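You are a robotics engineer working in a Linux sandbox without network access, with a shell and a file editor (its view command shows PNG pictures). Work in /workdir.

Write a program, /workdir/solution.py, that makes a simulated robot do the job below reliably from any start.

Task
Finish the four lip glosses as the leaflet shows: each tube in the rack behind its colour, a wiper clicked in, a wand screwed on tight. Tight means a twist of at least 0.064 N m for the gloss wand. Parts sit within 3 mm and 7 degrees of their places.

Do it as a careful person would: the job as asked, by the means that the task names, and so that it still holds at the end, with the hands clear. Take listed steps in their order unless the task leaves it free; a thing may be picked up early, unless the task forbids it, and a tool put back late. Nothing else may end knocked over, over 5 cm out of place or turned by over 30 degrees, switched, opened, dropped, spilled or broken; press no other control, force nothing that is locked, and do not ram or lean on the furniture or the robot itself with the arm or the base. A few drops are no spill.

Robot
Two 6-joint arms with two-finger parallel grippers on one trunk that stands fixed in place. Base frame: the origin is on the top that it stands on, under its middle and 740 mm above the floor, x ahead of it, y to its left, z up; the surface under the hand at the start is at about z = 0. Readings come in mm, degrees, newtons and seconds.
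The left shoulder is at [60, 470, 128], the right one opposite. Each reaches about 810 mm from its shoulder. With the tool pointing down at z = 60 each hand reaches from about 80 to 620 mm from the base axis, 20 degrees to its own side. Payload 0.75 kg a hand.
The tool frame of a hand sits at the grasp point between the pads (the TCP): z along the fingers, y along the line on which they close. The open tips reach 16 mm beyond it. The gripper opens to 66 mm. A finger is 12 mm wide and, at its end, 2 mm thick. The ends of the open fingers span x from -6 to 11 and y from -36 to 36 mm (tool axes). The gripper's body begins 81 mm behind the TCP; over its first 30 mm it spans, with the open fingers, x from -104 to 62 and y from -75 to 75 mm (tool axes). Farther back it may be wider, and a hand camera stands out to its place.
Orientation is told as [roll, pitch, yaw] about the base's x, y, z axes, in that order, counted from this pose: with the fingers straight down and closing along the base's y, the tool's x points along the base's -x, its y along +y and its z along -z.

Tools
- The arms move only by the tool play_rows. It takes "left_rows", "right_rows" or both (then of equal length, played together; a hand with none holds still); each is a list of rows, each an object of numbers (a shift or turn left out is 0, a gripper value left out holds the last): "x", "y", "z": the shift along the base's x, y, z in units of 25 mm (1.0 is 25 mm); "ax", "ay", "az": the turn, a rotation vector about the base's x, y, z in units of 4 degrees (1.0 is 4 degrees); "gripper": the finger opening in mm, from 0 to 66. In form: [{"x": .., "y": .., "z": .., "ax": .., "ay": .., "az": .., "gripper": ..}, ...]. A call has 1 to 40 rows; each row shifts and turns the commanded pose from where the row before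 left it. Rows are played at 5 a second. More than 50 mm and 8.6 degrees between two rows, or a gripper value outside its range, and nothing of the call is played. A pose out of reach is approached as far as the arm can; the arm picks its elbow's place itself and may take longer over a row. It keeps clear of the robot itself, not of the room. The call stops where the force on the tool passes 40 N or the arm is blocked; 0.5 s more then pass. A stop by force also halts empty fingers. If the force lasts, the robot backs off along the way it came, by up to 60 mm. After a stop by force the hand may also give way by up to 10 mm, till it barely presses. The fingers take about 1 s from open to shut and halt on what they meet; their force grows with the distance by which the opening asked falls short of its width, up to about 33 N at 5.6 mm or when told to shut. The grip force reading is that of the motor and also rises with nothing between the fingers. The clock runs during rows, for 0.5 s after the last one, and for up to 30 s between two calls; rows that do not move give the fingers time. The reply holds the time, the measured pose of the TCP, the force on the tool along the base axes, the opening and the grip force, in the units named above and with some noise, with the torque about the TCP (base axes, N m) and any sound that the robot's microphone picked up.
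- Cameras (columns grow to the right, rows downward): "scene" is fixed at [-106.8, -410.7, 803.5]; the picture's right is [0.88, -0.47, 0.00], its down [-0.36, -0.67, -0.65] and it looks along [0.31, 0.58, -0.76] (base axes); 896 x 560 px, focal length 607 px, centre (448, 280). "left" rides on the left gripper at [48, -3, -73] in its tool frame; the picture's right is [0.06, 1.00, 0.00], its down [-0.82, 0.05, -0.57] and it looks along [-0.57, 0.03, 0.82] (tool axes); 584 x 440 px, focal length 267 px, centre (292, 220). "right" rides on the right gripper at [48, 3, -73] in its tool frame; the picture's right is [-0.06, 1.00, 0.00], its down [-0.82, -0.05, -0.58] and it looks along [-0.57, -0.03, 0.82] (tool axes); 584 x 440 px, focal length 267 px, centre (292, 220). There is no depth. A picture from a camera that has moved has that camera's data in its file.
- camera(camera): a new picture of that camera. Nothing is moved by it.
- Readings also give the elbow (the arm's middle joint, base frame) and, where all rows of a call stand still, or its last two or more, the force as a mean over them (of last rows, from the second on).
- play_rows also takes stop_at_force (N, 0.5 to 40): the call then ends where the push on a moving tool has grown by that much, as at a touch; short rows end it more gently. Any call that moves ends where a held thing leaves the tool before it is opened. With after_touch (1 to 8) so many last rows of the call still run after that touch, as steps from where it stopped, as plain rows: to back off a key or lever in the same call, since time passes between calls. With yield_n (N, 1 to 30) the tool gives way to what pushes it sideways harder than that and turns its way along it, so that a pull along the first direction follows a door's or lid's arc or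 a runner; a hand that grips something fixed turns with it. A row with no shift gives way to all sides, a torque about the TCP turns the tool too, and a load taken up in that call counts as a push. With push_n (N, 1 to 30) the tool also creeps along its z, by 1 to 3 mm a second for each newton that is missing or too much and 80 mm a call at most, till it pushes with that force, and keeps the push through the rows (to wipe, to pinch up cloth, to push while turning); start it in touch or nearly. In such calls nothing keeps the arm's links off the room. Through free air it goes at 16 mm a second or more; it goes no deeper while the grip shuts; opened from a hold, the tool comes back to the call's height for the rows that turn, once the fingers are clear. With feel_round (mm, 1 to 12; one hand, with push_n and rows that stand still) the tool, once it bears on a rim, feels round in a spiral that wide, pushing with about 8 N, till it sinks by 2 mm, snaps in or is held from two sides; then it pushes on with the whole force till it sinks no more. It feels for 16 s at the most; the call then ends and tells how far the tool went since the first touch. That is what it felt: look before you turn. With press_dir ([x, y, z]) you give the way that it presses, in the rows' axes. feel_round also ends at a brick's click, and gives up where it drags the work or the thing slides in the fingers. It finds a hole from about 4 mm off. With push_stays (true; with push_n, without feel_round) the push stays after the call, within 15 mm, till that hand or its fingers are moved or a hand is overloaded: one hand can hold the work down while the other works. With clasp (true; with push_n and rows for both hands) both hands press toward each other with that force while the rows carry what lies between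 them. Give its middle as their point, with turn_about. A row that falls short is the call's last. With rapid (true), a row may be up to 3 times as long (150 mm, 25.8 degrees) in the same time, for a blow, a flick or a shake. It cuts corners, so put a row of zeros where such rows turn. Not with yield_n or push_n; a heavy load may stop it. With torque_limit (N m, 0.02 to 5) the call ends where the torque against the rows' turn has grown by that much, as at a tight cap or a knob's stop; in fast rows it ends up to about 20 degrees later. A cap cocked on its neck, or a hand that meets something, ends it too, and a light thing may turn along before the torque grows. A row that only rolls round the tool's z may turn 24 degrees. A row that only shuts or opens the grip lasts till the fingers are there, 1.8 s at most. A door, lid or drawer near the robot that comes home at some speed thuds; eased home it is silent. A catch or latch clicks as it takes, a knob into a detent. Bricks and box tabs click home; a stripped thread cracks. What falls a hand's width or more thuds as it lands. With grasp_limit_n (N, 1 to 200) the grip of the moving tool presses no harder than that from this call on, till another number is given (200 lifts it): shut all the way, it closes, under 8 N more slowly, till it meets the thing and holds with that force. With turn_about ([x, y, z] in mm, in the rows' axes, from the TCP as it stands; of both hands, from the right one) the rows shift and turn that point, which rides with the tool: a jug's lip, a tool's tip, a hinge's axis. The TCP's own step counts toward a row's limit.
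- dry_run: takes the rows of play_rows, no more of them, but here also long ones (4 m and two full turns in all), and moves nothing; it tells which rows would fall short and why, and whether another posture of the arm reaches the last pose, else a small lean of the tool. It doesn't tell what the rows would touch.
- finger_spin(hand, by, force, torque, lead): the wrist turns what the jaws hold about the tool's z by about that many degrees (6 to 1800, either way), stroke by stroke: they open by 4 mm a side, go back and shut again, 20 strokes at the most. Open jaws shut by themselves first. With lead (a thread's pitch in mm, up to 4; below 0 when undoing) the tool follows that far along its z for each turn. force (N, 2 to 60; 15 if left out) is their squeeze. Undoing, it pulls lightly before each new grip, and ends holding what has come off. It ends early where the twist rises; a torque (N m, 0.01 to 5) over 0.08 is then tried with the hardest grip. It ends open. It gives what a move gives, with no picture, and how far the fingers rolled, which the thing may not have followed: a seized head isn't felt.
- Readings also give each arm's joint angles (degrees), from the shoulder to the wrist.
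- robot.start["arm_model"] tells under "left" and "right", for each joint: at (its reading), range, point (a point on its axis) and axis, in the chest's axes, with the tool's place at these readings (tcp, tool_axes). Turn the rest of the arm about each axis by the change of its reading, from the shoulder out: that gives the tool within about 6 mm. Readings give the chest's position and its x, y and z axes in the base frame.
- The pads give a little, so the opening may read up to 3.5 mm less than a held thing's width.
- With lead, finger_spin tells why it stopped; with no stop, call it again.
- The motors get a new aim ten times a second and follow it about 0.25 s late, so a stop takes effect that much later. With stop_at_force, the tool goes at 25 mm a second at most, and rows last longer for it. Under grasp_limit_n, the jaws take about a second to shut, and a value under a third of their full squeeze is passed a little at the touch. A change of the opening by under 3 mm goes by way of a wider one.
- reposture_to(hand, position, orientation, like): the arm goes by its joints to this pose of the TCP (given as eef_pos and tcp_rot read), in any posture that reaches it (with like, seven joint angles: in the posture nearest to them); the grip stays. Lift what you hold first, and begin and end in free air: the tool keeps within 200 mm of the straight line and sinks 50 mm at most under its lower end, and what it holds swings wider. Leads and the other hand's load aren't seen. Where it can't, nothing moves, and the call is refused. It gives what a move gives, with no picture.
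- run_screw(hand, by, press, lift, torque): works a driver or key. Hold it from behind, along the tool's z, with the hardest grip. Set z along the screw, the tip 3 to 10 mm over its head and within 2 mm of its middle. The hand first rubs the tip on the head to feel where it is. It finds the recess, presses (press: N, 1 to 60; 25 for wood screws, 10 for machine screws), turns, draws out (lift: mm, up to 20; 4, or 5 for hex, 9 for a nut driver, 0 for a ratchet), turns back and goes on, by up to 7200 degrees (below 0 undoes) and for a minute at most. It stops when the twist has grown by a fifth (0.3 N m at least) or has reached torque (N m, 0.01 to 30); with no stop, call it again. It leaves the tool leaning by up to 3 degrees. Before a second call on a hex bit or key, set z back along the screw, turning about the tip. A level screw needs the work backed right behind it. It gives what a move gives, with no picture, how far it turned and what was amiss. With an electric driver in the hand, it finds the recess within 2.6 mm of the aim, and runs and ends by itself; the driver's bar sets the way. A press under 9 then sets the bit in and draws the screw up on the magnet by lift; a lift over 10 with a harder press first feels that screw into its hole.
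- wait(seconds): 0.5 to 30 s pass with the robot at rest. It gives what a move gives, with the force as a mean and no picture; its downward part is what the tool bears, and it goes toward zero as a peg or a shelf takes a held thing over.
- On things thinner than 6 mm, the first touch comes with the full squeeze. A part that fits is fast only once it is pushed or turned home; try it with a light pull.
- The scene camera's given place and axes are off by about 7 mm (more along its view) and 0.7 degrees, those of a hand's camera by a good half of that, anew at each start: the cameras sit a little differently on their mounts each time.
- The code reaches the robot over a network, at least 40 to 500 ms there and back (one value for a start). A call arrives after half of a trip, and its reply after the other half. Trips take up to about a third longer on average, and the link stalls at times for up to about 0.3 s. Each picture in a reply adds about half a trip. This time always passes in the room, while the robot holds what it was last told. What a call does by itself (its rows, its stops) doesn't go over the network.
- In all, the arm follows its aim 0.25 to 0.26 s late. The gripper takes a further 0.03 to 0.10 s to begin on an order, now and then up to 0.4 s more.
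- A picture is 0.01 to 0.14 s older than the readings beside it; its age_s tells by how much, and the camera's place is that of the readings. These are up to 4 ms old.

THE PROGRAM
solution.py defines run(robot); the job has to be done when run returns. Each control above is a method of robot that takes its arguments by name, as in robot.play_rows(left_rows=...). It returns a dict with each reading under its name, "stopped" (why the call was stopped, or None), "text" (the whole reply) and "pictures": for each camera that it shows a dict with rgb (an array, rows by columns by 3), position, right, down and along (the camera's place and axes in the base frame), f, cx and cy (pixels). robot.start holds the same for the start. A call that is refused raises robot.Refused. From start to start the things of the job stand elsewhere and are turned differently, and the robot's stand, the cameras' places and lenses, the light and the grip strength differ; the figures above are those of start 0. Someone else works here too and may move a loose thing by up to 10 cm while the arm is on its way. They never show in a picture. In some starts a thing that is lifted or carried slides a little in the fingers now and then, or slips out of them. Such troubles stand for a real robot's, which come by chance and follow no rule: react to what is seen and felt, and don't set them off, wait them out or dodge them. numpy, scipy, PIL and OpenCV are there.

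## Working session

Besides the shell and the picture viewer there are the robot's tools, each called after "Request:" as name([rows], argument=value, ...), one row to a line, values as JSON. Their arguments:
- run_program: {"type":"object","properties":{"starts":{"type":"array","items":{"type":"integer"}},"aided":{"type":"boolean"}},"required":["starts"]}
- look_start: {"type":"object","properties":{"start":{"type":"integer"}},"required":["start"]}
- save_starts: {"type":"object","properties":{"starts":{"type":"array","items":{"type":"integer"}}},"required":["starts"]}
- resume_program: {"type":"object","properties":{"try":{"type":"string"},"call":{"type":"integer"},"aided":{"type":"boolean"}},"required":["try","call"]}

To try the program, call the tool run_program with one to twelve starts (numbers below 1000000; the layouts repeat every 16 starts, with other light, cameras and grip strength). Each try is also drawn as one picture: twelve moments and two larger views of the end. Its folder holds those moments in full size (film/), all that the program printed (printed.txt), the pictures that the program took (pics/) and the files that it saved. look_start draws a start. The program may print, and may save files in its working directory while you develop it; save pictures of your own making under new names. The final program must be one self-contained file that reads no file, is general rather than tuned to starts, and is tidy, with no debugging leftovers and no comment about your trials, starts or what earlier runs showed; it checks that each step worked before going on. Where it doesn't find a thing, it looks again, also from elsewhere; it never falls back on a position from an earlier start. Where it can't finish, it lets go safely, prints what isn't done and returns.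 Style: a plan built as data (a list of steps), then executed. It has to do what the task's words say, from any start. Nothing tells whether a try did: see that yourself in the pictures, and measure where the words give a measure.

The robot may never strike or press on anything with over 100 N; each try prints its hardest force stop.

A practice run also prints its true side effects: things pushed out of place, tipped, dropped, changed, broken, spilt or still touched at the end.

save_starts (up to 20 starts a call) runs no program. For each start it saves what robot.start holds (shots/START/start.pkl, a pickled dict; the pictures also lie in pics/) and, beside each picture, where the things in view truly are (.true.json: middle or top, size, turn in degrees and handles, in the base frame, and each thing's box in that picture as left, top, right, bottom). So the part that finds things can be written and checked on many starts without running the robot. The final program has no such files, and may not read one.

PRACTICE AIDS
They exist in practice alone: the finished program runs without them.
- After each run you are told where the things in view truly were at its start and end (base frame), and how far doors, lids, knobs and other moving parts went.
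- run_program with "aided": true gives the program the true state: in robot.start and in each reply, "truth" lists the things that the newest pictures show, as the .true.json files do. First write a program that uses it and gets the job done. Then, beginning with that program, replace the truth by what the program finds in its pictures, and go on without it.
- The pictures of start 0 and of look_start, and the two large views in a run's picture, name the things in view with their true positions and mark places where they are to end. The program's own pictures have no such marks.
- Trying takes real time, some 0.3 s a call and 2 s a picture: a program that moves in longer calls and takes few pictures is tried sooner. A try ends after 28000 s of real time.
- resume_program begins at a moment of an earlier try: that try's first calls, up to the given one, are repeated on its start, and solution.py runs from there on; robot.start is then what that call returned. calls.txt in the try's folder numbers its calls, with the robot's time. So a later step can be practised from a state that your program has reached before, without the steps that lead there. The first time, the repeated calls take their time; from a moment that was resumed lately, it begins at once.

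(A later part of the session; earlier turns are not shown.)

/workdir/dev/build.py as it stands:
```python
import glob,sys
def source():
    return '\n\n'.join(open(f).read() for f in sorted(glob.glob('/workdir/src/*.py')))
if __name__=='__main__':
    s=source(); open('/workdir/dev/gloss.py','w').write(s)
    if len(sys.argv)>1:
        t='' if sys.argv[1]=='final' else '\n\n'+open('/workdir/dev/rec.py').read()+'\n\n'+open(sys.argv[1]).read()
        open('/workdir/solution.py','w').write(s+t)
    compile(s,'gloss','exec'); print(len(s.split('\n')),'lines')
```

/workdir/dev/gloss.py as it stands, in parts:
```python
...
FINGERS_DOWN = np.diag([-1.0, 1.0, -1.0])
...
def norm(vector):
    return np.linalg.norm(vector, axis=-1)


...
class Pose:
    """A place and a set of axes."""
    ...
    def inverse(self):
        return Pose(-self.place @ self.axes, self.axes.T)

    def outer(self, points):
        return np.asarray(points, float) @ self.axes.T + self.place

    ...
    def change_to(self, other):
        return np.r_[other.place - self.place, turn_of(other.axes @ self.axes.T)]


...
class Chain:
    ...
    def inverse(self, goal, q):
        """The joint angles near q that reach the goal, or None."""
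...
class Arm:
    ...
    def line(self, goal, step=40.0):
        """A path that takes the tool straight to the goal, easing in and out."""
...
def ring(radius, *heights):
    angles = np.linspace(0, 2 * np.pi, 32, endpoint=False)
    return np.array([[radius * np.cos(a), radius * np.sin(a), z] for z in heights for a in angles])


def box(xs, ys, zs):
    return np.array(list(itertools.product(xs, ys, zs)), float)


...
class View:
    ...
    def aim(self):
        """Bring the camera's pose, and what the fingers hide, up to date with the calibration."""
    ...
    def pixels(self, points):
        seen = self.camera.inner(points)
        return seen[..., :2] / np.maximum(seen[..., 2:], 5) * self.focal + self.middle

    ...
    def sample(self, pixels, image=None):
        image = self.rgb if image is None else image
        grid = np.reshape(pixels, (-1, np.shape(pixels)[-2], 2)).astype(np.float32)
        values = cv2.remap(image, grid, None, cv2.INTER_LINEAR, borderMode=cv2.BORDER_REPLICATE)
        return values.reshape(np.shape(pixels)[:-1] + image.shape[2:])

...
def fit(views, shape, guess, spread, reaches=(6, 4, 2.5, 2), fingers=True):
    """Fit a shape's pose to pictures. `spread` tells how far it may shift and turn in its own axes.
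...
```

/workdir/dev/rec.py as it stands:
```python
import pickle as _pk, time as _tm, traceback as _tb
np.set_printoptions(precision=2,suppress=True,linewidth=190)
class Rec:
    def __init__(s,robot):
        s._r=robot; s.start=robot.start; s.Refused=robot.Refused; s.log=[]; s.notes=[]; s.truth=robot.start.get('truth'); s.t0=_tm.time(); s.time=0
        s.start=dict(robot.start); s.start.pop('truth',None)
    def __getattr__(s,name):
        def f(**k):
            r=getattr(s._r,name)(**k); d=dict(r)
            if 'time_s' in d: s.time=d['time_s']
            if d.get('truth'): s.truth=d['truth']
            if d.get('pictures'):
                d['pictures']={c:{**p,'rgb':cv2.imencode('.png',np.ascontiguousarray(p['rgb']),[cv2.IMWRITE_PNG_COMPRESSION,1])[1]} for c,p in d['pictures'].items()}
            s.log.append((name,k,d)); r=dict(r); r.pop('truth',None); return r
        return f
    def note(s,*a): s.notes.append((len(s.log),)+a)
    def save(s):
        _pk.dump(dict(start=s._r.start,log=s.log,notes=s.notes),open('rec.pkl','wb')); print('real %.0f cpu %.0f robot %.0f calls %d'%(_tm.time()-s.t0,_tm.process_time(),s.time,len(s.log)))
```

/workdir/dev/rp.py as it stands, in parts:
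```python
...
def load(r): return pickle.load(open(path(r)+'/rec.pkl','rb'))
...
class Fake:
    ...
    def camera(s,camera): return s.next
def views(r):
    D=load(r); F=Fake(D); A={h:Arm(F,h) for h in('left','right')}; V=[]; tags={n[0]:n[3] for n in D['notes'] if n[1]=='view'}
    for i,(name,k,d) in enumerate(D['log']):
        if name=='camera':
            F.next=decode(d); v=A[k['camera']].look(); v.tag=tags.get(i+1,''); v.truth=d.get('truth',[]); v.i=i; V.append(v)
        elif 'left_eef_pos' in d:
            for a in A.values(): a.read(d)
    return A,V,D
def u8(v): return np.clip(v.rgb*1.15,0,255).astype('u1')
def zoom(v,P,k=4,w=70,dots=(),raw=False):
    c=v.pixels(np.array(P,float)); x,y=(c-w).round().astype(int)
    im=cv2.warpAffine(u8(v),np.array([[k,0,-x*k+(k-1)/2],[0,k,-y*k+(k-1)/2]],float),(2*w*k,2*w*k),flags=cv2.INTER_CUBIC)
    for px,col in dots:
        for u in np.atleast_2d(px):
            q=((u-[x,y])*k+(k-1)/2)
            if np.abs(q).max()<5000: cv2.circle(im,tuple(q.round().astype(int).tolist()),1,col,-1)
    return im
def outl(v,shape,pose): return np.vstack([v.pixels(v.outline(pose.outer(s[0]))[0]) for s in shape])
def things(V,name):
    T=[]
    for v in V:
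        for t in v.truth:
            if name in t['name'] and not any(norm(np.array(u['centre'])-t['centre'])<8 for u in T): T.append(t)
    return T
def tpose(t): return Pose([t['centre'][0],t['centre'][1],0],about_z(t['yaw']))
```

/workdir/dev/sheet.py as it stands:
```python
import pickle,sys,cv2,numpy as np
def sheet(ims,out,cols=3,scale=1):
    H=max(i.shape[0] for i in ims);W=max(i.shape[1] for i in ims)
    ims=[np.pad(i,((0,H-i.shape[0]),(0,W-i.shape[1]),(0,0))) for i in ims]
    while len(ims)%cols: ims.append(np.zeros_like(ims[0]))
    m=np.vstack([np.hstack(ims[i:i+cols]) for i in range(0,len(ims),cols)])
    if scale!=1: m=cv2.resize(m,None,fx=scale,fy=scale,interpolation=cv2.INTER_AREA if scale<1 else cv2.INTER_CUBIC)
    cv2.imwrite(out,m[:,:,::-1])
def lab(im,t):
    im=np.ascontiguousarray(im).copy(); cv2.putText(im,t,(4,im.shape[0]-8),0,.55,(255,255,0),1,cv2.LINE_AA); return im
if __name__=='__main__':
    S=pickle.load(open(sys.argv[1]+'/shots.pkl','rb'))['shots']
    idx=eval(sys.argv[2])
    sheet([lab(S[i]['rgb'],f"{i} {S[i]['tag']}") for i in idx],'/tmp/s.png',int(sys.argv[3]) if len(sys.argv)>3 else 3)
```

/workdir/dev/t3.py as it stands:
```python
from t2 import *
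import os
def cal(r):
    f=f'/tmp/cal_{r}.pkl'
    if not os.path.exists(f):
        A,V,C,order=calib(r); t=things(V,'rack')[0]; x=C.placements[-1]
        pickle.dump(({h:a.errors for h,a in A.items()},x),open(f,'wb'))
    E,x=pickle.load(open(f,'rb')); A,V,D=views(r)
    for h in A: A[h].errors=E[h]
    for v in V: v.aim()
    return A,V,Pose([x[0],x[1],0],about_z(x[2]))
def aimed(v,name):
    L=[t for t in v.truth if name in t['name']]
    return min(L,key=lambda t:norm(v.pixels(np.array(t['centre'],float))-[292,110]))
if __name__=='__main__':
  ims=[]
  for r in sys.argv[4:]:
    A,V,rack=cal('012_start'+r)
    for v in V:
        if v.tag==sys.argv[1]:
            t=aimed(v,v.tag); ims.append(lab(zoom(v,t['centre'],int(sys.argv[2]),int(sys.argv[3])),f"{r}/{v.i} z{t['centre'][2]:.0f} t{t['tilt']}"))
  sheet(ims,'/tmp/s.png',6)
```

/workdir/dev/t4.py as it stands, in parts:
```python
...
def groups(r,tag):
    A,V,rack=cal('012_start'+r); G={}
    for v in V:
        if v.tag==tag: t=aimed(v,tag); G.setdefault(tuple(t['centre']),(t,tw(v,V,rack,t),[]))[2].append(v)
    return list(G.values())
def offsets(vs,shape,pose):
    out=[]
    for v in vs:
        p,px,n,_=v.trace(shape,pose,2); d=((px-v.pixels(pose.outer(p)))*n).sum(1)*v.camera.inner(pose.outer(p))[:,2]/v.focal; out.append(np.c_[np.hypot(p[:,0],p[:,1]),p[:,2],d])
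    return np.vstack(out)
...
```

```bash
cd /workdir/dev; cat > vw.py <<'E'
from rp import *
def views2(r):
    A,V,D=views(r); E={n[0]-1:n[4] for n in D['notes'] if n[1]=='view'}
    for v in V:
        if v.i in E: v.arm.errors=E[v.i]
        v.aim(); v.aim=lambda:None
    return A,V,D
if __name__=='__main__':
    A,V,D=views2(sys.argv[1]); a,b=int(sys.argv[2]),int(sys.argv[3])
    x0,x1,y0,y1=(eval(sys.argv[4]) if len(sys.argv)>4 else (140,440,0,300))
    sheet([lab(u8(v)[y0:y1,x0:x1],f'{v.i+1} {v.tag}') for v in V if a<=v.i+1<=b],'/tmp/s.png',int(sys.argv[5]) if len(sys.argv)>5 else 6,float(sys.argv[6]) if len(sys.argv)>6 else 1)
E
python vw.py 014_start11 40 200; python - <<'E'
from rp import *
D=load('014_start11')
for i,(n,k,d) in enumerate(D['log']):
    t=d['text']
    ex=[l for l in t.split('\n') if not l.startswith(('left','right','chest','time_s'))]
    if ex and n!='camera': print(i+1,n,ex,[x for x in d if not x.startswith(('left','right','chest','time_s'))])
print(D['log'][154][2]['text'][-700:]); print(D['log'][156][2]['text'][-500:])
E
tail -5 ../runs/014_start11/calls.txt | cut -c1-300
```

```text
116 play_rows ['heard: snap'] ['stopped', 'text', 'heard', 'truth', 'pictures']
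155 finger_spin ['fingers rolled: 34.0', 'strokes: 2', 'stopped: the twist at the wrist rose to the torque asked for'] ['stopped', 'text', 'fingers rolled', 'strokes', 'truth', 'pictures']
157 finger_spin ['fingers rolled: 91.0', 'strokes: 4'] ['stopped', 'text', 'fingers rolled', 'strokes', 'truth', 'pictures']
0.2, -0.16]
left_ft_torque: [-0.03, 0.03, 0.03]
left_width: 39.9
left_finger_force: 0.0
left_joint angles: [14.6, -30.2, 0.0, 105.7, 0.4, 103.0, 14.2]
left_elbow: [-36.5, 494.4, 417.5]
right_eef_pos: [251.8, -15.8, 92.0]
right_tcp_rot: [-0.2, 2.7, 6.8]
right_contact_force: [-1.1, -2.5, -0.4]
right_mean force: [-1.96, -3.85, -0.69]
right_ft_torque: [0.09, 0.0, -0.12]
right_width: 35.1
right_finger_force: 0.1
right_joint angles: [66.2, 30.9, 0.0, 71.3, 2.3, 79.3, 58.9]
right_elbow: [144.9, -283.4, 356.0]
chest position: [-0.0, -0.1, 128.0]
chest axes: [[1.0, 0.0, 0.0], [0.0, 1.0, 0.0], [0.0, 0.0, 1.0]]
fingers rolled: 34.0
strokes: 2
stopped: the twist at the wrist rose to the torque asked for
 14.2]
left_elbow: [-35.9, 494.5, 416.9]
right_eef_pos: [252.4, -13.8, 70.9]
right_tcp_rot: [-3.4, -3.1, -110.3]
right_contact_force: [-1.0, -1.4, 1.1]
right_mean force: [-0.7, -1.34, 1.06]
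right_ft_torque: [-0.03, -0.06, -0.03]
right_width: 65.5
right_finger_force: 0.1
right_joint angles: [65.9, 33.7, 0.0, 70.7, 3.2, 78.9, 175.4]
right_elbow: [147.9, -273.2, 344.8]
chest position: [-0.0, -0.1, 128.0]
chest axes: [[1.0, 0.0, 0.0], [0.0, 1.0, 0.0], [0.0, 0.0, 1.0]]
fingers rolled: 91.0
strokes: 4
154 219.5 s camera
155 233.8 s finger_spin
156 233.9 s camera
157 308.3 s finger_spin
158 308.4 s camera
```

View /tmp/s.png

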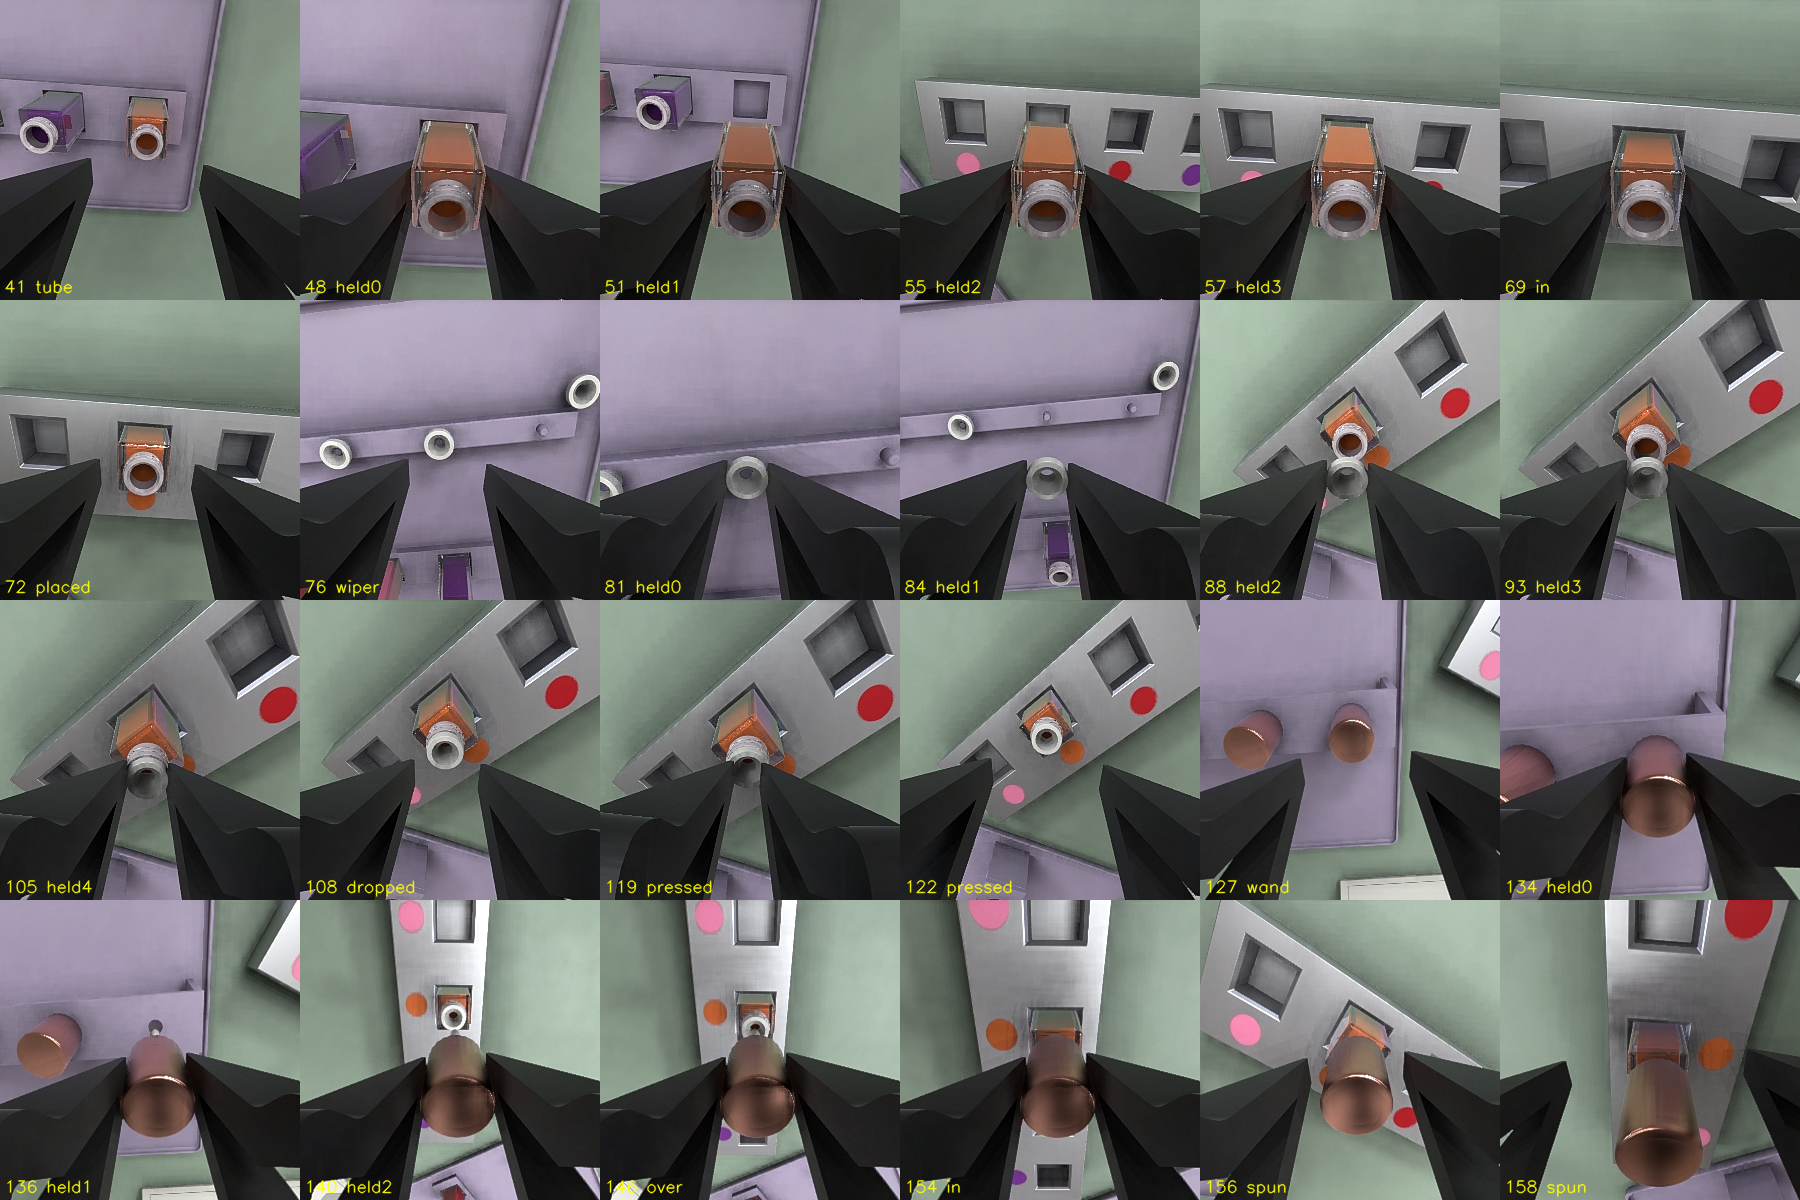

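```bash
cd /workdir/dev; cat > e4.py <<'E'
def run(robot):
    n=np.array([254,-13,57.])
    def st(tag,d):
        t=robot.camera(camera='scene')['truth'] if tag[0]=='*' else None
        s=''
        if t:
            for name in('gloss wand','orange','rack'):
                u=min([x for x in t if name in x['name']],key=lambda x:norm(np.array(x['centre'])-n)); s+=' | %s %s %s %s'%(u['centre'],u['yaw'],u['tilt'],u['foot_top_z'][1])
        print(tag,'q6 %.1f'%d['right_joint angles'][6],np.array(d['right_eef_pos']),'w',d['right_width'],d['right_finger_force'],'Tz',d['right_ft_torque'][2],'F',d['right_contact_force'],d.get('heard',''),d['stopped'] or '',s)
    P=lambda rows,**o:robot.play_rows(right_rows=rows,**o)
    print(list(robot.start))
    st('*open',P([{'gripper':32},{'x':0}]))
    for stroke in range(4):
        d=P([{'x':0}]); q=d['right_joint angles'][6]; k=int((q+140)/20); st('back',P([{'az':(q+140)/k/4}]*k+[{'x':0}]))
        st('grip',P([{'gripper':0},{'x':0}],grasp_limit_n=8 if stroke<3 else 200))
        for i in range(7):
            st('*turn',P([{'az':-2.5}]*4+[{'x':0}]))
        st('open',P([{'gripper':32},{'x':0}]))
E
python build.py e4.py
```

```text
690 lines
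```

Request:
resume_program(try="014_start11", call=154, aided=true)

```text
start 11: the program ran to its end; ended at 297 s after 74 calls; force stops 0; side effects: none; picture: runs/015_start11/film.png
truly, at the start (base frame, mm): filling rack middle [273.0, 6.0, 14.0], turned 63.0 degrees; pink gloss tube middle [350.0, 240.0, 35.0], turned -86.0 degrees; orange gloss tube middle [343.0, 348.0, 35.0], turned -86.0 degrees; red gloss tube middle [353.0, 186.0, 35.0], turned -86.0 degrees; purple gloss tube middle [346.0, 294.0, 35.0], turned -86.0 degrees; white wiper middle [226.0, 360.0, 11.0], turned -135.0 degrees; gloss wand middle [275.0, -164.0, 52.0], turned 90.0 degrees; white wiper middle [247.0, 288.0, 21.0], turned 94.0 degrees; gloss wand middle [275.0, -218.0, 52.0], turned 90.0 degrees; white wiper middle [250.0, 234.0, 21.0], turned 94.0 degrees; gloss wand middle [275.0, -272.0, 52.0], turned 90.0 degrees; white wiper middle [253.0, 180.0, 21.0], turned 94.0 degrees; gloss wand middle [223.0, -376.0, 12.0], turned -77.0 degrees; tube tray middle [303.0, 264.0, 11.0], turned -86.0 degrees; wand tray middle [295.0, -245.0, 28.0], turned -90.0 degrees; gloss leaflet middle [562.0, 21.0, 133.0], turned -89.0 degrees
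truly, at the end (base frame, mm): filling rack middle [273.0, 6.0, 14.0], turned 63.0 degrees; pink gloss tube middle [350.0, 240.0, 35.0], turned -86.0 degrees; orange gloss tube middle [266.0, -20.0, 40.0], turned -117.0 degrees; red gloss tube middle [353.0, 186.0, 35.0], turned -86.0 degrees; purple gloss tube middle [346.0, 294.0, 35.0], turned -86.0 degrees; white wiper middle [226.0, 360.0, 11.0], turned -135.0 degrees; gloss wand middle [263.0, 54.0, 48.0], turned -162.0 degrees; white wiper middle [72.0, -85.0, 6.0], turned 144.0 degrees; gloss wand middle [275.0, -218.0, 52.0], turned 90.0 degrees; white wiper middle [250.0, 234.0, 21.0], turned 94.0 degrees; gloss wand middle [275.0, -272.0, 52.0], turned 90.0 degrees; white wiper middle [253.0, 180.0, 21.0], turned 94.0 degrees; gloss wand middle [223.0, -376.0, 12.0], turned -77.0 degrees; wand tray middle [295.0, -245.0, 28.0], turned -90.0 degrees; tube tray middle [303.0, 264.0, 11.0], turned -86.0 degrees; gloss leaflet middle [562.0, 21.0, 133.0], turned -89.0 degrees
1.1] w 0.0 25.6 Tz 0.05 F [4.5, 9.0, -0.4]    | [263.0, 54.0, 48.0] -162.0 124 83.0 | [266.0, -20.0, 40.0] -117.0 60 64.0 | [273.0, 6.0, 14.0] 63.0 0 27.0
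*turn q6 16.9 [250.5 -15.1  69.9] w 0.0 25.6 Tz 0.06 F [5.0, 12.9, 0.0]    | [263.0, 54.0, 48.0] -162.0 124 83.0 | [266.0, -20.0, 40.0] -117.0 60 64.0 | [273.0, 6.0, 14.0] 63.0 0 27.0
*turn q6 57.6 [254.4 -16.4  69.3] w 0.0 25.6 Tz 0.08 F [4.9, 11.0, -1.0]    | [263.0, 54.0, 48.0] -162.0 124 83.0 | [266.0, -20.0, 40.0] -117.0 60 64.0 | [273.0, 6.0, 14.0] 63.0 0 27.0
*turn q6 98.8 [252.9 -16.9  69.8] w 0.0 25.6 Tz 0.06 F [3.4, 8.0, -1.4]    | [263.0, 54.0, 48.0] -162.0 124 83.0 | [266.0, -20.0, 40.0] -117.0 60 64.0 | [273.0, 6.0, 14.0] 63.0 0 27.0
*turn q6 139.8 [252.5 -19.4  71.4] w 0.0 26.3 Tz 0.07 F [-1.2, -4.5, -3.7]    | [263.0, 54.0, 48.0] -162.0 124 83.0 | [266.0, -20.0, 40.0] -117.0 60 64.0 | [273.0, 6.0, 14.0] 63.0 0 27.0
open q6 140.1 [252.3 -19.4  71.8] w 32.0 0.1 Tz 0.06 F [-1.3, -4.1, -3.3]   
back q6 -139.8 [253.8 -16.6  76.5] w 32.0 0.1 Tz -0.12 F [3.2, 7.9, 1.0]   
grip q6 -139.9 [254.  -16.7  76.4] w 0.2 25.8 Tz -0.07 F [2.2, 4.8, 0.6]   
*turn q6 -101.5 [249.3 -17.   79. ] w 0.2 25.8 Tz 0.08 F [-4.5, -11.3, -2.1]    | [263.0, 54.0, 48.0] -162.0 124 83.0 | [266.0, -20.0, 40.0] -117.0 60 64.0 | [273.0, 6.0, 14.0] 63.0 0 27.0
*turn q6 -62.6 [251.  -14.9  78.5] w 0.2 25.8 Tz 0.08 F [1.7, 4.4, 1.0]    | [263.0, 54.0, 48.0] -162.0 124 83.0 | [266.0, -20.0, 40.0] -117.0 60 64.0 | [273.0, 6.0, 14.0] 63.0 0 27.0
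*turn q6 -23.3 [249.9 -16.1  69.4] w 0.2 25.8 Tz 0.13 F [4.9, 11.7, -1.8]    | [263.0, 54.0, 48.0] -162.0 124 83.0 | [266.0, -20.0, 40.0] -117.0 60 64.0 | [273.0, 6.0, 14.0] 63.0 0 27.0
*turn q6 16.6 [250.4 -15.6  69.4] w 0.2 25.6 Tz 0.07 F [5.2, 11.3, -1.4]    | [263.0, 54.0, 48.0] -162.0 124 83.0 | [266.0, -20.0, 40.0] -117.0 60 64.0 | [273.0, 6.0, 14.0] 63.0 0 27.0
*turn q6 57.2 [253.2 -16.4  69.5] w 0.2 25.5 Tz 0.08 F [5.4, 11.9, 0.0]    | [263.0, 54.0, 48.0] -162.0 124 83.0 | [266.0, -20.0, 40.0] -117.0 60 64.0 | [273.0, 6.0, 14.0] 63.0 0 27.0
*turn q6 98.6 [253.7 -16.5  70.7] w 0.2 25.9 Tz 0.02 F [4.6, 9.6, -1.8]    | [263.0, 54.0, 48.0] -162.0 124 83.0 | [266.0, -20.0, 40.0] -117.0 60 64.0 | [273.0, 6.0, 14.0] 63.0 0 27.0
*turn q6 139.4 [252.3 -19.2  73.2] w 0.2 25.6 Tz 0.08 F [-1.7, -5.9, -2.2]    | [263.0, 54.0, 48.0] -162.0 124 83.0 | [266.0, -20.0, 40.0] -117.0 60 64.0 | [273.0, 6.0, 14.0] 63.0 0 27.0
open q6 140.1 [252.3 -18.9  73.6] w 31.8 0.1 Tz 0.06 F [-1.8, -5.2, -2.6]
```

```bash
cd /workdir/runs; cat 015*/printed.txt | cut -c1-260 | sed 's/\.0,/,/g; s/\.0\]/]/g; s/\.0 / /g'
```

```text
['stopped', 'text', 'time_s', 'left_eef_pos', 'left_tcp_rot', 'left_contact_force', 'left_ft_torque', 'left_width', 'left_finger_force', 'left_joint angles', 'left_elbow', 'right_eef_pos', 'right_tcp_rot', 'right_contact_force', 'right_ft_torque', 'right_width
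*open q6 -0.9 [250.7 -14.4  82.9] w 31.9 0 Tz -0.11 F [-0.1, 0.6, 2.1]    | [263, 54, 48] -162 124 83 | [265, -20, 41] -117 55 67 | [273, 6, 14] 63 0 27.0
back q6 -137 [253.9 -16.2  78.6] w 31.9 0.1 Tz -0.09 F [0.7, -0.4, 1.2]   
grip q6 -137.5 [253.1 -15.3  77.8] w 0 4.3 Tz -0.1 F [1.6, 3.2, 1.1]   
*turn q6 -98.4 [248.8 -17.   78.1] w 0 4.2 Tz 0.08 F [-3.8, -9.4, -1.1]    | [263, 54, 48] -162 124 83 | [265, -20, 41] -117 55 67 | [273, 6, 14] 63 0 27.0
*turn q6 -59.5 [249.9 -16.1  78.1] w 0 4.1 Tz 0.1 F [-3.6, -6.5, -0.6]    | [263, 54, 48] -162 124 83 | [265, -20, 41] -117 55 67 | [273, 6, 14] 63 0 27.0
*turn q6 -20.3 [250.3 -15.4  70.7] w 0 4.5 Tz 0.14 F [4.1, 12.9, 0.2]    | [263, 54, 48] -162 124 83 | [265, -20, 41] -117 55 67 | [273, 6, 14] 63 0 27.0
*turn q6 19.6 [251.3 -15.   69.5] w 0 4.5 Tz 0.08 F [5.3, 12.3, -0.1]    | [263, 54, 48] -162 124 83 | [265, -20, 41] -117 55 67 | [273, 6, 14] 63 0 27.0
*turn q6 60.2 [255.  -16.8  70.5] w 0 4 Tz 0.08 F [6.1, 12.4, -0.5]    | [263, 54, 48] -162 124 83 | [265, -20, 41] -117 55 67 | [273, 6, 14] 63 0 27.0
*turn q6 101.8 [254.6 -15.6  71. ] w 0 4.3 Tz 0.07 F [4.4, 10.5, -1]    | [263, 54, 48] -162 124 83 | [265, -20, 41] -117 55 67 | [273, 6, 14] 63 0 27.0
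*turn q6 142.5 [252.5 -18.8  71.8] w 0 3.8 Tz 0.08 F [0.7, 0.1, -1]    | [263, 54, 48] -162 124 83 | [265, -20, 41] -117 55 67 | [273, 6, 14] 63 0 27.0
open q6 142.7 [252.3 -18.8  72.1] w 32.1 0.1 Tz 0.06 F [-1.8, -4.6, -3.9]   
back q6 -139.7 [253.6 -15.5  77.7] w 32.1 0.1 Tz -0.07 F [2.8, 5.9, 0.6]   
grip q6 -140 [253.2 -16.5  77.8] w 0 25.8 Tz 0.07 F [-0.8, -2.6, -1]   
*turn q6 -101.3 [249.7 -17.6  78.3] w 0 25.8 Tz 0.08 F [-5.7, -12, -1.3]    | [263, 54, 48] -162 124 83 | [266, -20, 40] -117 60 64 | [273, 6, 14] 63 0 27.0
*turn q6 -62 [249.9 -14.9  78. ] w 0 25.7 Tz 0.1 F [-0.9, -0.1, 0.5]    | [263, 54, 48] -162 124 83 | [266, -20, 40] -117 60 64 | [273, 6, 14] 63 0 27.0
*turn q6 -22.8 [249.9 -16.6  69.4] w 0 25.4 Tz 0.13 F [3.3, 9.8, -1.7]    | [263, 54, 48] -162 124 83 | [266, -20, 40] -117 60 64 | [273, 6, 14] 63 0 27.0
*turn q6 16.9 [250.3 -15.7  69.6] w 0 24.7 Tz 0.08 F [5, 12.4, 0.5]    | [263, 54, 48] -162 124 83 | [266, -20, 40] -117 60 64 | [273, 6, 14] 63 0 27.0
*turn q6 57.8 [253.8 -17.6  70.1] w 0 26 Tz 0.06 F [3.3, 7.8, -3]    | [263, 54, 48] -162 124 83 | [266, -20, 40] -117 60 64 | [273, 6, 14] 63 0 27.0
*turn q6 98.8 [253.9 -17.9  70.4] w 0 25.6 Tz 0.06 F [4.1, 9.4, 0.3]    | [263, 54, 48] -162 124 83 | [266, -20, 40] -117 60 64 | [273, 6, 14] 63 0 27.0
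*turn q6 139.9 [253.3 -19.6  73.6] w 0 25.8 Tz 0 F [-0.6, -4.2, -1.3]    | [263, 54, 48] -162 124 83 | [266, -20, 40] -117 60 64 | [273, 6, 14] 63 0 27.0
open q6 140.1 [253.3 -19.4  73.9] w 31.9 0.1 Tz 0.04 F [-1.4, -2.9, -2.4]   
back q6 -139.8 [254.2 -16.9  76.5] w 31.9 0.1 Tz -0.08 F [1.5, 3, -0.7]   
grip q6 -140.2 [253.4 -16.8  76.5] w 0 25.7 Tz 0.03 F [1, 3.6, -0.4]   
*turn q6 -101.3 [249.4 -17.5  78.6] w 0 26.2 Tz 0.08 F [-5, -11.7, -1.4]    | [263, 54, 48] -162 124 83 | [266, -20, 40] -117 60 64 | [273, 6, 14] 63 0 27.0
*turn q6 -62.5 [251.4 -15.7  78. ] w 0 25.9 Tz 0.09 F [0.7, 3.3, 0.8]    | [263, 54, 48] -162 124 83 | [266, -20, 40] -117 60 64 | [273, 6, 14] 63 0 27.0
*turn q6 -23 [250.1 -14.6  71.1] w 0 25.6 Tz 0.05 F [4.5, 9, -0.4]    | [263, 54, 48] -162 124 83 | [266, -20, 40] -117 60 64 | [273, 6, 14] 63 0 27.0
*turn q6 16.9 [250.5 -15.1  69.9] w 0 25.6 Tz 0.06 F [5, 12.9, 0]    | [263, 54, 48] -162 124 83 | [266, -20, 40] -117 60 64 | [273, 6, 14] 63 0 27.0
*turn q6 57.6 [254.4 -16.4  69.3] w 0 25.6 Tz 0.08 F [4.9, 11, -1]    | [263, 54, 48] -162 124 83 | [266, -20, 40] -117 60 64 | [273, 6, 14] 63 0 27.0
*turn q6 98.8 [252.9 -16.9  69.8] w 0 25.6 Tz 0.06 F [3.4, 8, -1.4]    | [263, 54, 48] -162 124 83 | [266, -20, 40] -117 60 64 | [273, 6, 14] 63 0 27.0
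*turn q6 139.8 [252.5 -19.4  71.4] w 0 26.3 Tz 0.07 F [-1.2, -4.5, -3.7]    | [263, 54, 48] -162 124 83 | [266, -20, 40] -117 60 64 | [273, 6, 14] 63 0 27.0
open q6 140.1 [252.3 -19.4  71.8] w 32 0.1 Tz 0.06 F [-1.3, -4.1, -3.3]   
back q6 -139.8 [253.8 -16.6  76.5] w 32 0.1 Tz -0.12 F [3.2, 7.9, 1]   
grip q6 -139.9 [254.  -16.7  76.4] w 0.2 25.8 Tz -0.07 F [2.2, 4.8, 0.6]   
*turn q6 -101.5 [249.3 -17.   79. ] w 0.2 25.8 Tz 0.08 F [-4.5, -11.3, -2.1]    | [263, 54, 48] -162 124 83 | [266, -20, 40] -117 60 64 | [273, 6, 14] 63 0 27.0
*turn q6 -62.6 [251.  -14.9  78.5] w 0.2 25.8 Tz 0.08 F [1.7, 4.4, 1]    | [263, 54, 48] -162 124 83 | [266, -20, 40] -117 60 64 | [273, 6, 14] 63 0 27.0
*turn q6 -23.3 [249.9 -16.1  69.4] w 0.2 25.8 Tz 0.13 F [4.9, 11.7, -1.8]    | [263, 54, 48] -162 124 83 | [266, -20, 40] -117 60 64 | [273, 6, 14] 63 0 27.0
*turn q6 16.6 [250.4 -15.6  69.4] w 0.2 25.6 Tz 0.07 F [5.2, 11.3, -1.4]    | [263, 54, 48] -162 124 83 | [266, -20, 40] -117 60 64 | [273, 6, 14] 63 0 27.0
*turn q6 57.2 [253.2 -16.4  69.5] w 0.2 25.5 Tz 0.08 F [5.4, 11.9, 0]    | [263, 54, 48] -162 124 83 | [266, -20, 40] -117 60 64 | [273, 6, 14] 63 0 27.0
*turn q6 98.6 [253.7 -16.5  70.7] w 0.2 25.9 Tz 0.02 F [4.6, 9.6, -1.8]    | [263, 54, 48] -162 124 83 | [266, -20, 40] -117 60 64 | [273, 6, 14] 63 0 27.0
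*turn q6 139.4 [252.3 -19.2  73.2] w 0.2 25.6 Tz 0.08 F [-1.7, -5.9, -2.2]    | [263, 54, 48] -162 124 83 | [266, -20, 40] -117 60 64 | [273, 6, 14] 63 0 27.0
open q6 140.1 [252.3 -18.9  73.6] w 31.8 0.1 Tz 0.06 F [-1.8, -5.2, -2.6]   
```

```bash
cd /workdir/dev; cat > t5.py <<'E'
from vw import *
A,V,D=views2('014_start11'); V={v.i+1:v for v in V}
NECK=[(ring(8.2,0),light),(ring(5.4,0),dark)]
WIP=[(ring(7.35,0,-3),white),(ring(5.4,0),dark)]
CAP=[(ring(11.5,-1.3,-36),copper),(ring(1.7,-36,-78),light)]
F=FINGERS_DOWN
ims=[]
for i,shape,H,k,w,dz in((48,NECK,[3.59,0,-12.07],3,75,-20),(55,NECK,[3.59,0,-12.07],3,75,-20),(81,WIP,[3.39,0,11.73],6,37,-3),(84,WIP,[3.39,0,11.73],6,37,-3),(88,WIP,[3.39,0,11.73],6,37,-3),(105,WIP,[3.39,0,11.73],6,37,-3),(136,CAP,[0,0,-8.8],3,75,-20),(146,CAP,[0,0,-8.8],3,75,-20)):
    v=V[i]; p=v.tool@Pose(H,F); sh=shape+([(box((-11,11),(-11,11),(-12,-59)),0)] if shape is NECK else [])
    v.rgb=v.rgb*1.4
    ims.append(lab(zoom(v,p.outer([0,0,dz]),k,w,[(outl(v,sh,p)[::2],(0,255,0))]),str(i)))
sheet(ims,'/tmp/s.png',4)
E
python t5.py
```

```text
(no output)
```

View /tmp/s.png

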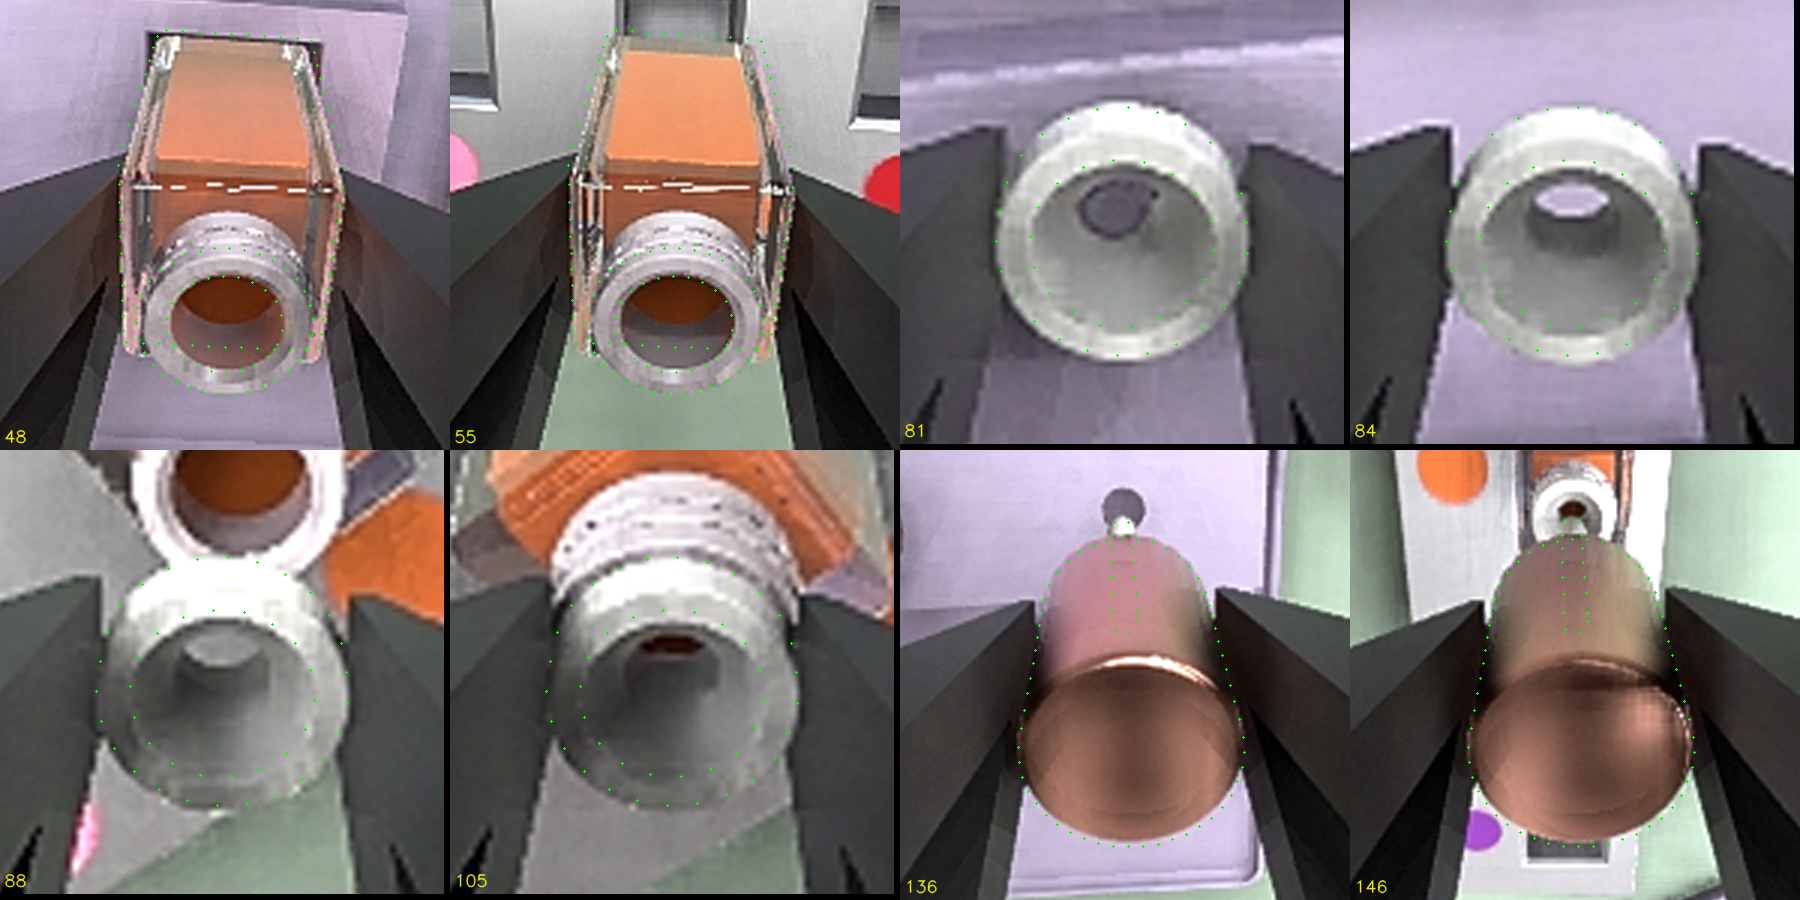

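```bash
cd /workdir/dev; cat > t6.py <<'E'
from t4 import *
TRAY=[(box((-120,120),(-120,120),(0,7)),not_green)]
def tray(r,name):
    A,V,rack=cal('012_start'+r); t=things(V,name)[0]; T=rack@tpose(things(V,'rack')[0]).inverse()@tpose(t)
    vs=[v for v in V if v.arm.name==('left' if 'tube' in name else 'right') and v.tag!='rack']
    p,s=fit(vs,TRAY,T,[5,5,0,0,0,2],(10,7,5,3,2)); print(r,name,'%.2f'%s,T.change_to(p),np.median(offsets(vs,TRAY,p)[:,2]))
    return V,vs,p
def ortho(v,p,z,k=3,y0=-125,y1=125):
    X,Y=np.meshgrid(np.arange(-130,130,1/k),np.arange(y1,y0,-1/k)); im=np.clip(v.sample(v.pixels(p.outer(np.stack([X,Y,X*0+z],-1))))*1.5-30,0,255).astype('u1')
    for x in range(-120,121,10): cv2.line(im,((x+130)*k,0),((x+130)*k,12 if x%50 else 25),(255,255,0))
    for y in range(-120,121,10): cv2.line(im,(0,(y1-y)*k),(12 if y%50 else 25,(y1-y)*k),(255,255,0))
    return lab(im,f'{v.i} z{z} y {y0}..{y1}')
ims=[]
V,vs,p=tray('1','wand tray'); W={v.i:v for v in V}; ims+=[ortho(W[i],p,55,3,-60,20) for i in(55,77)]
V,vs,p=tray('4','wand tray'); W={v.i:v for v in V}; ims+=[ortho(W[54],p,55,3,-60,20),ortho(W[54],p,5,3,-60,20)]
V,vs,p=tray('11','tube tray'); W={v.i:v for v in V}; ims+=[ortho(W[i],p,14.7,3,-95,-15) for i in(33,28)]+[ortho(W[i],p,11.7,3,5,85) for i in(5,38)]
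sheet(ims,'/tmp/s.png',2)
E
python t6.py
```

```text
1 wand tray 0.64 [1.89 1.19 0.   0.   0.   0.47] 0.4107862478048785
4 wand tray 0.65 [-0.15  1.01  0.    0.    0.   -0.37] 0.3708607790157818
11 tube tray 0.75 [ 0.25  1.18  0.    0.    0.   -0.21] -0.0651527431187494
```

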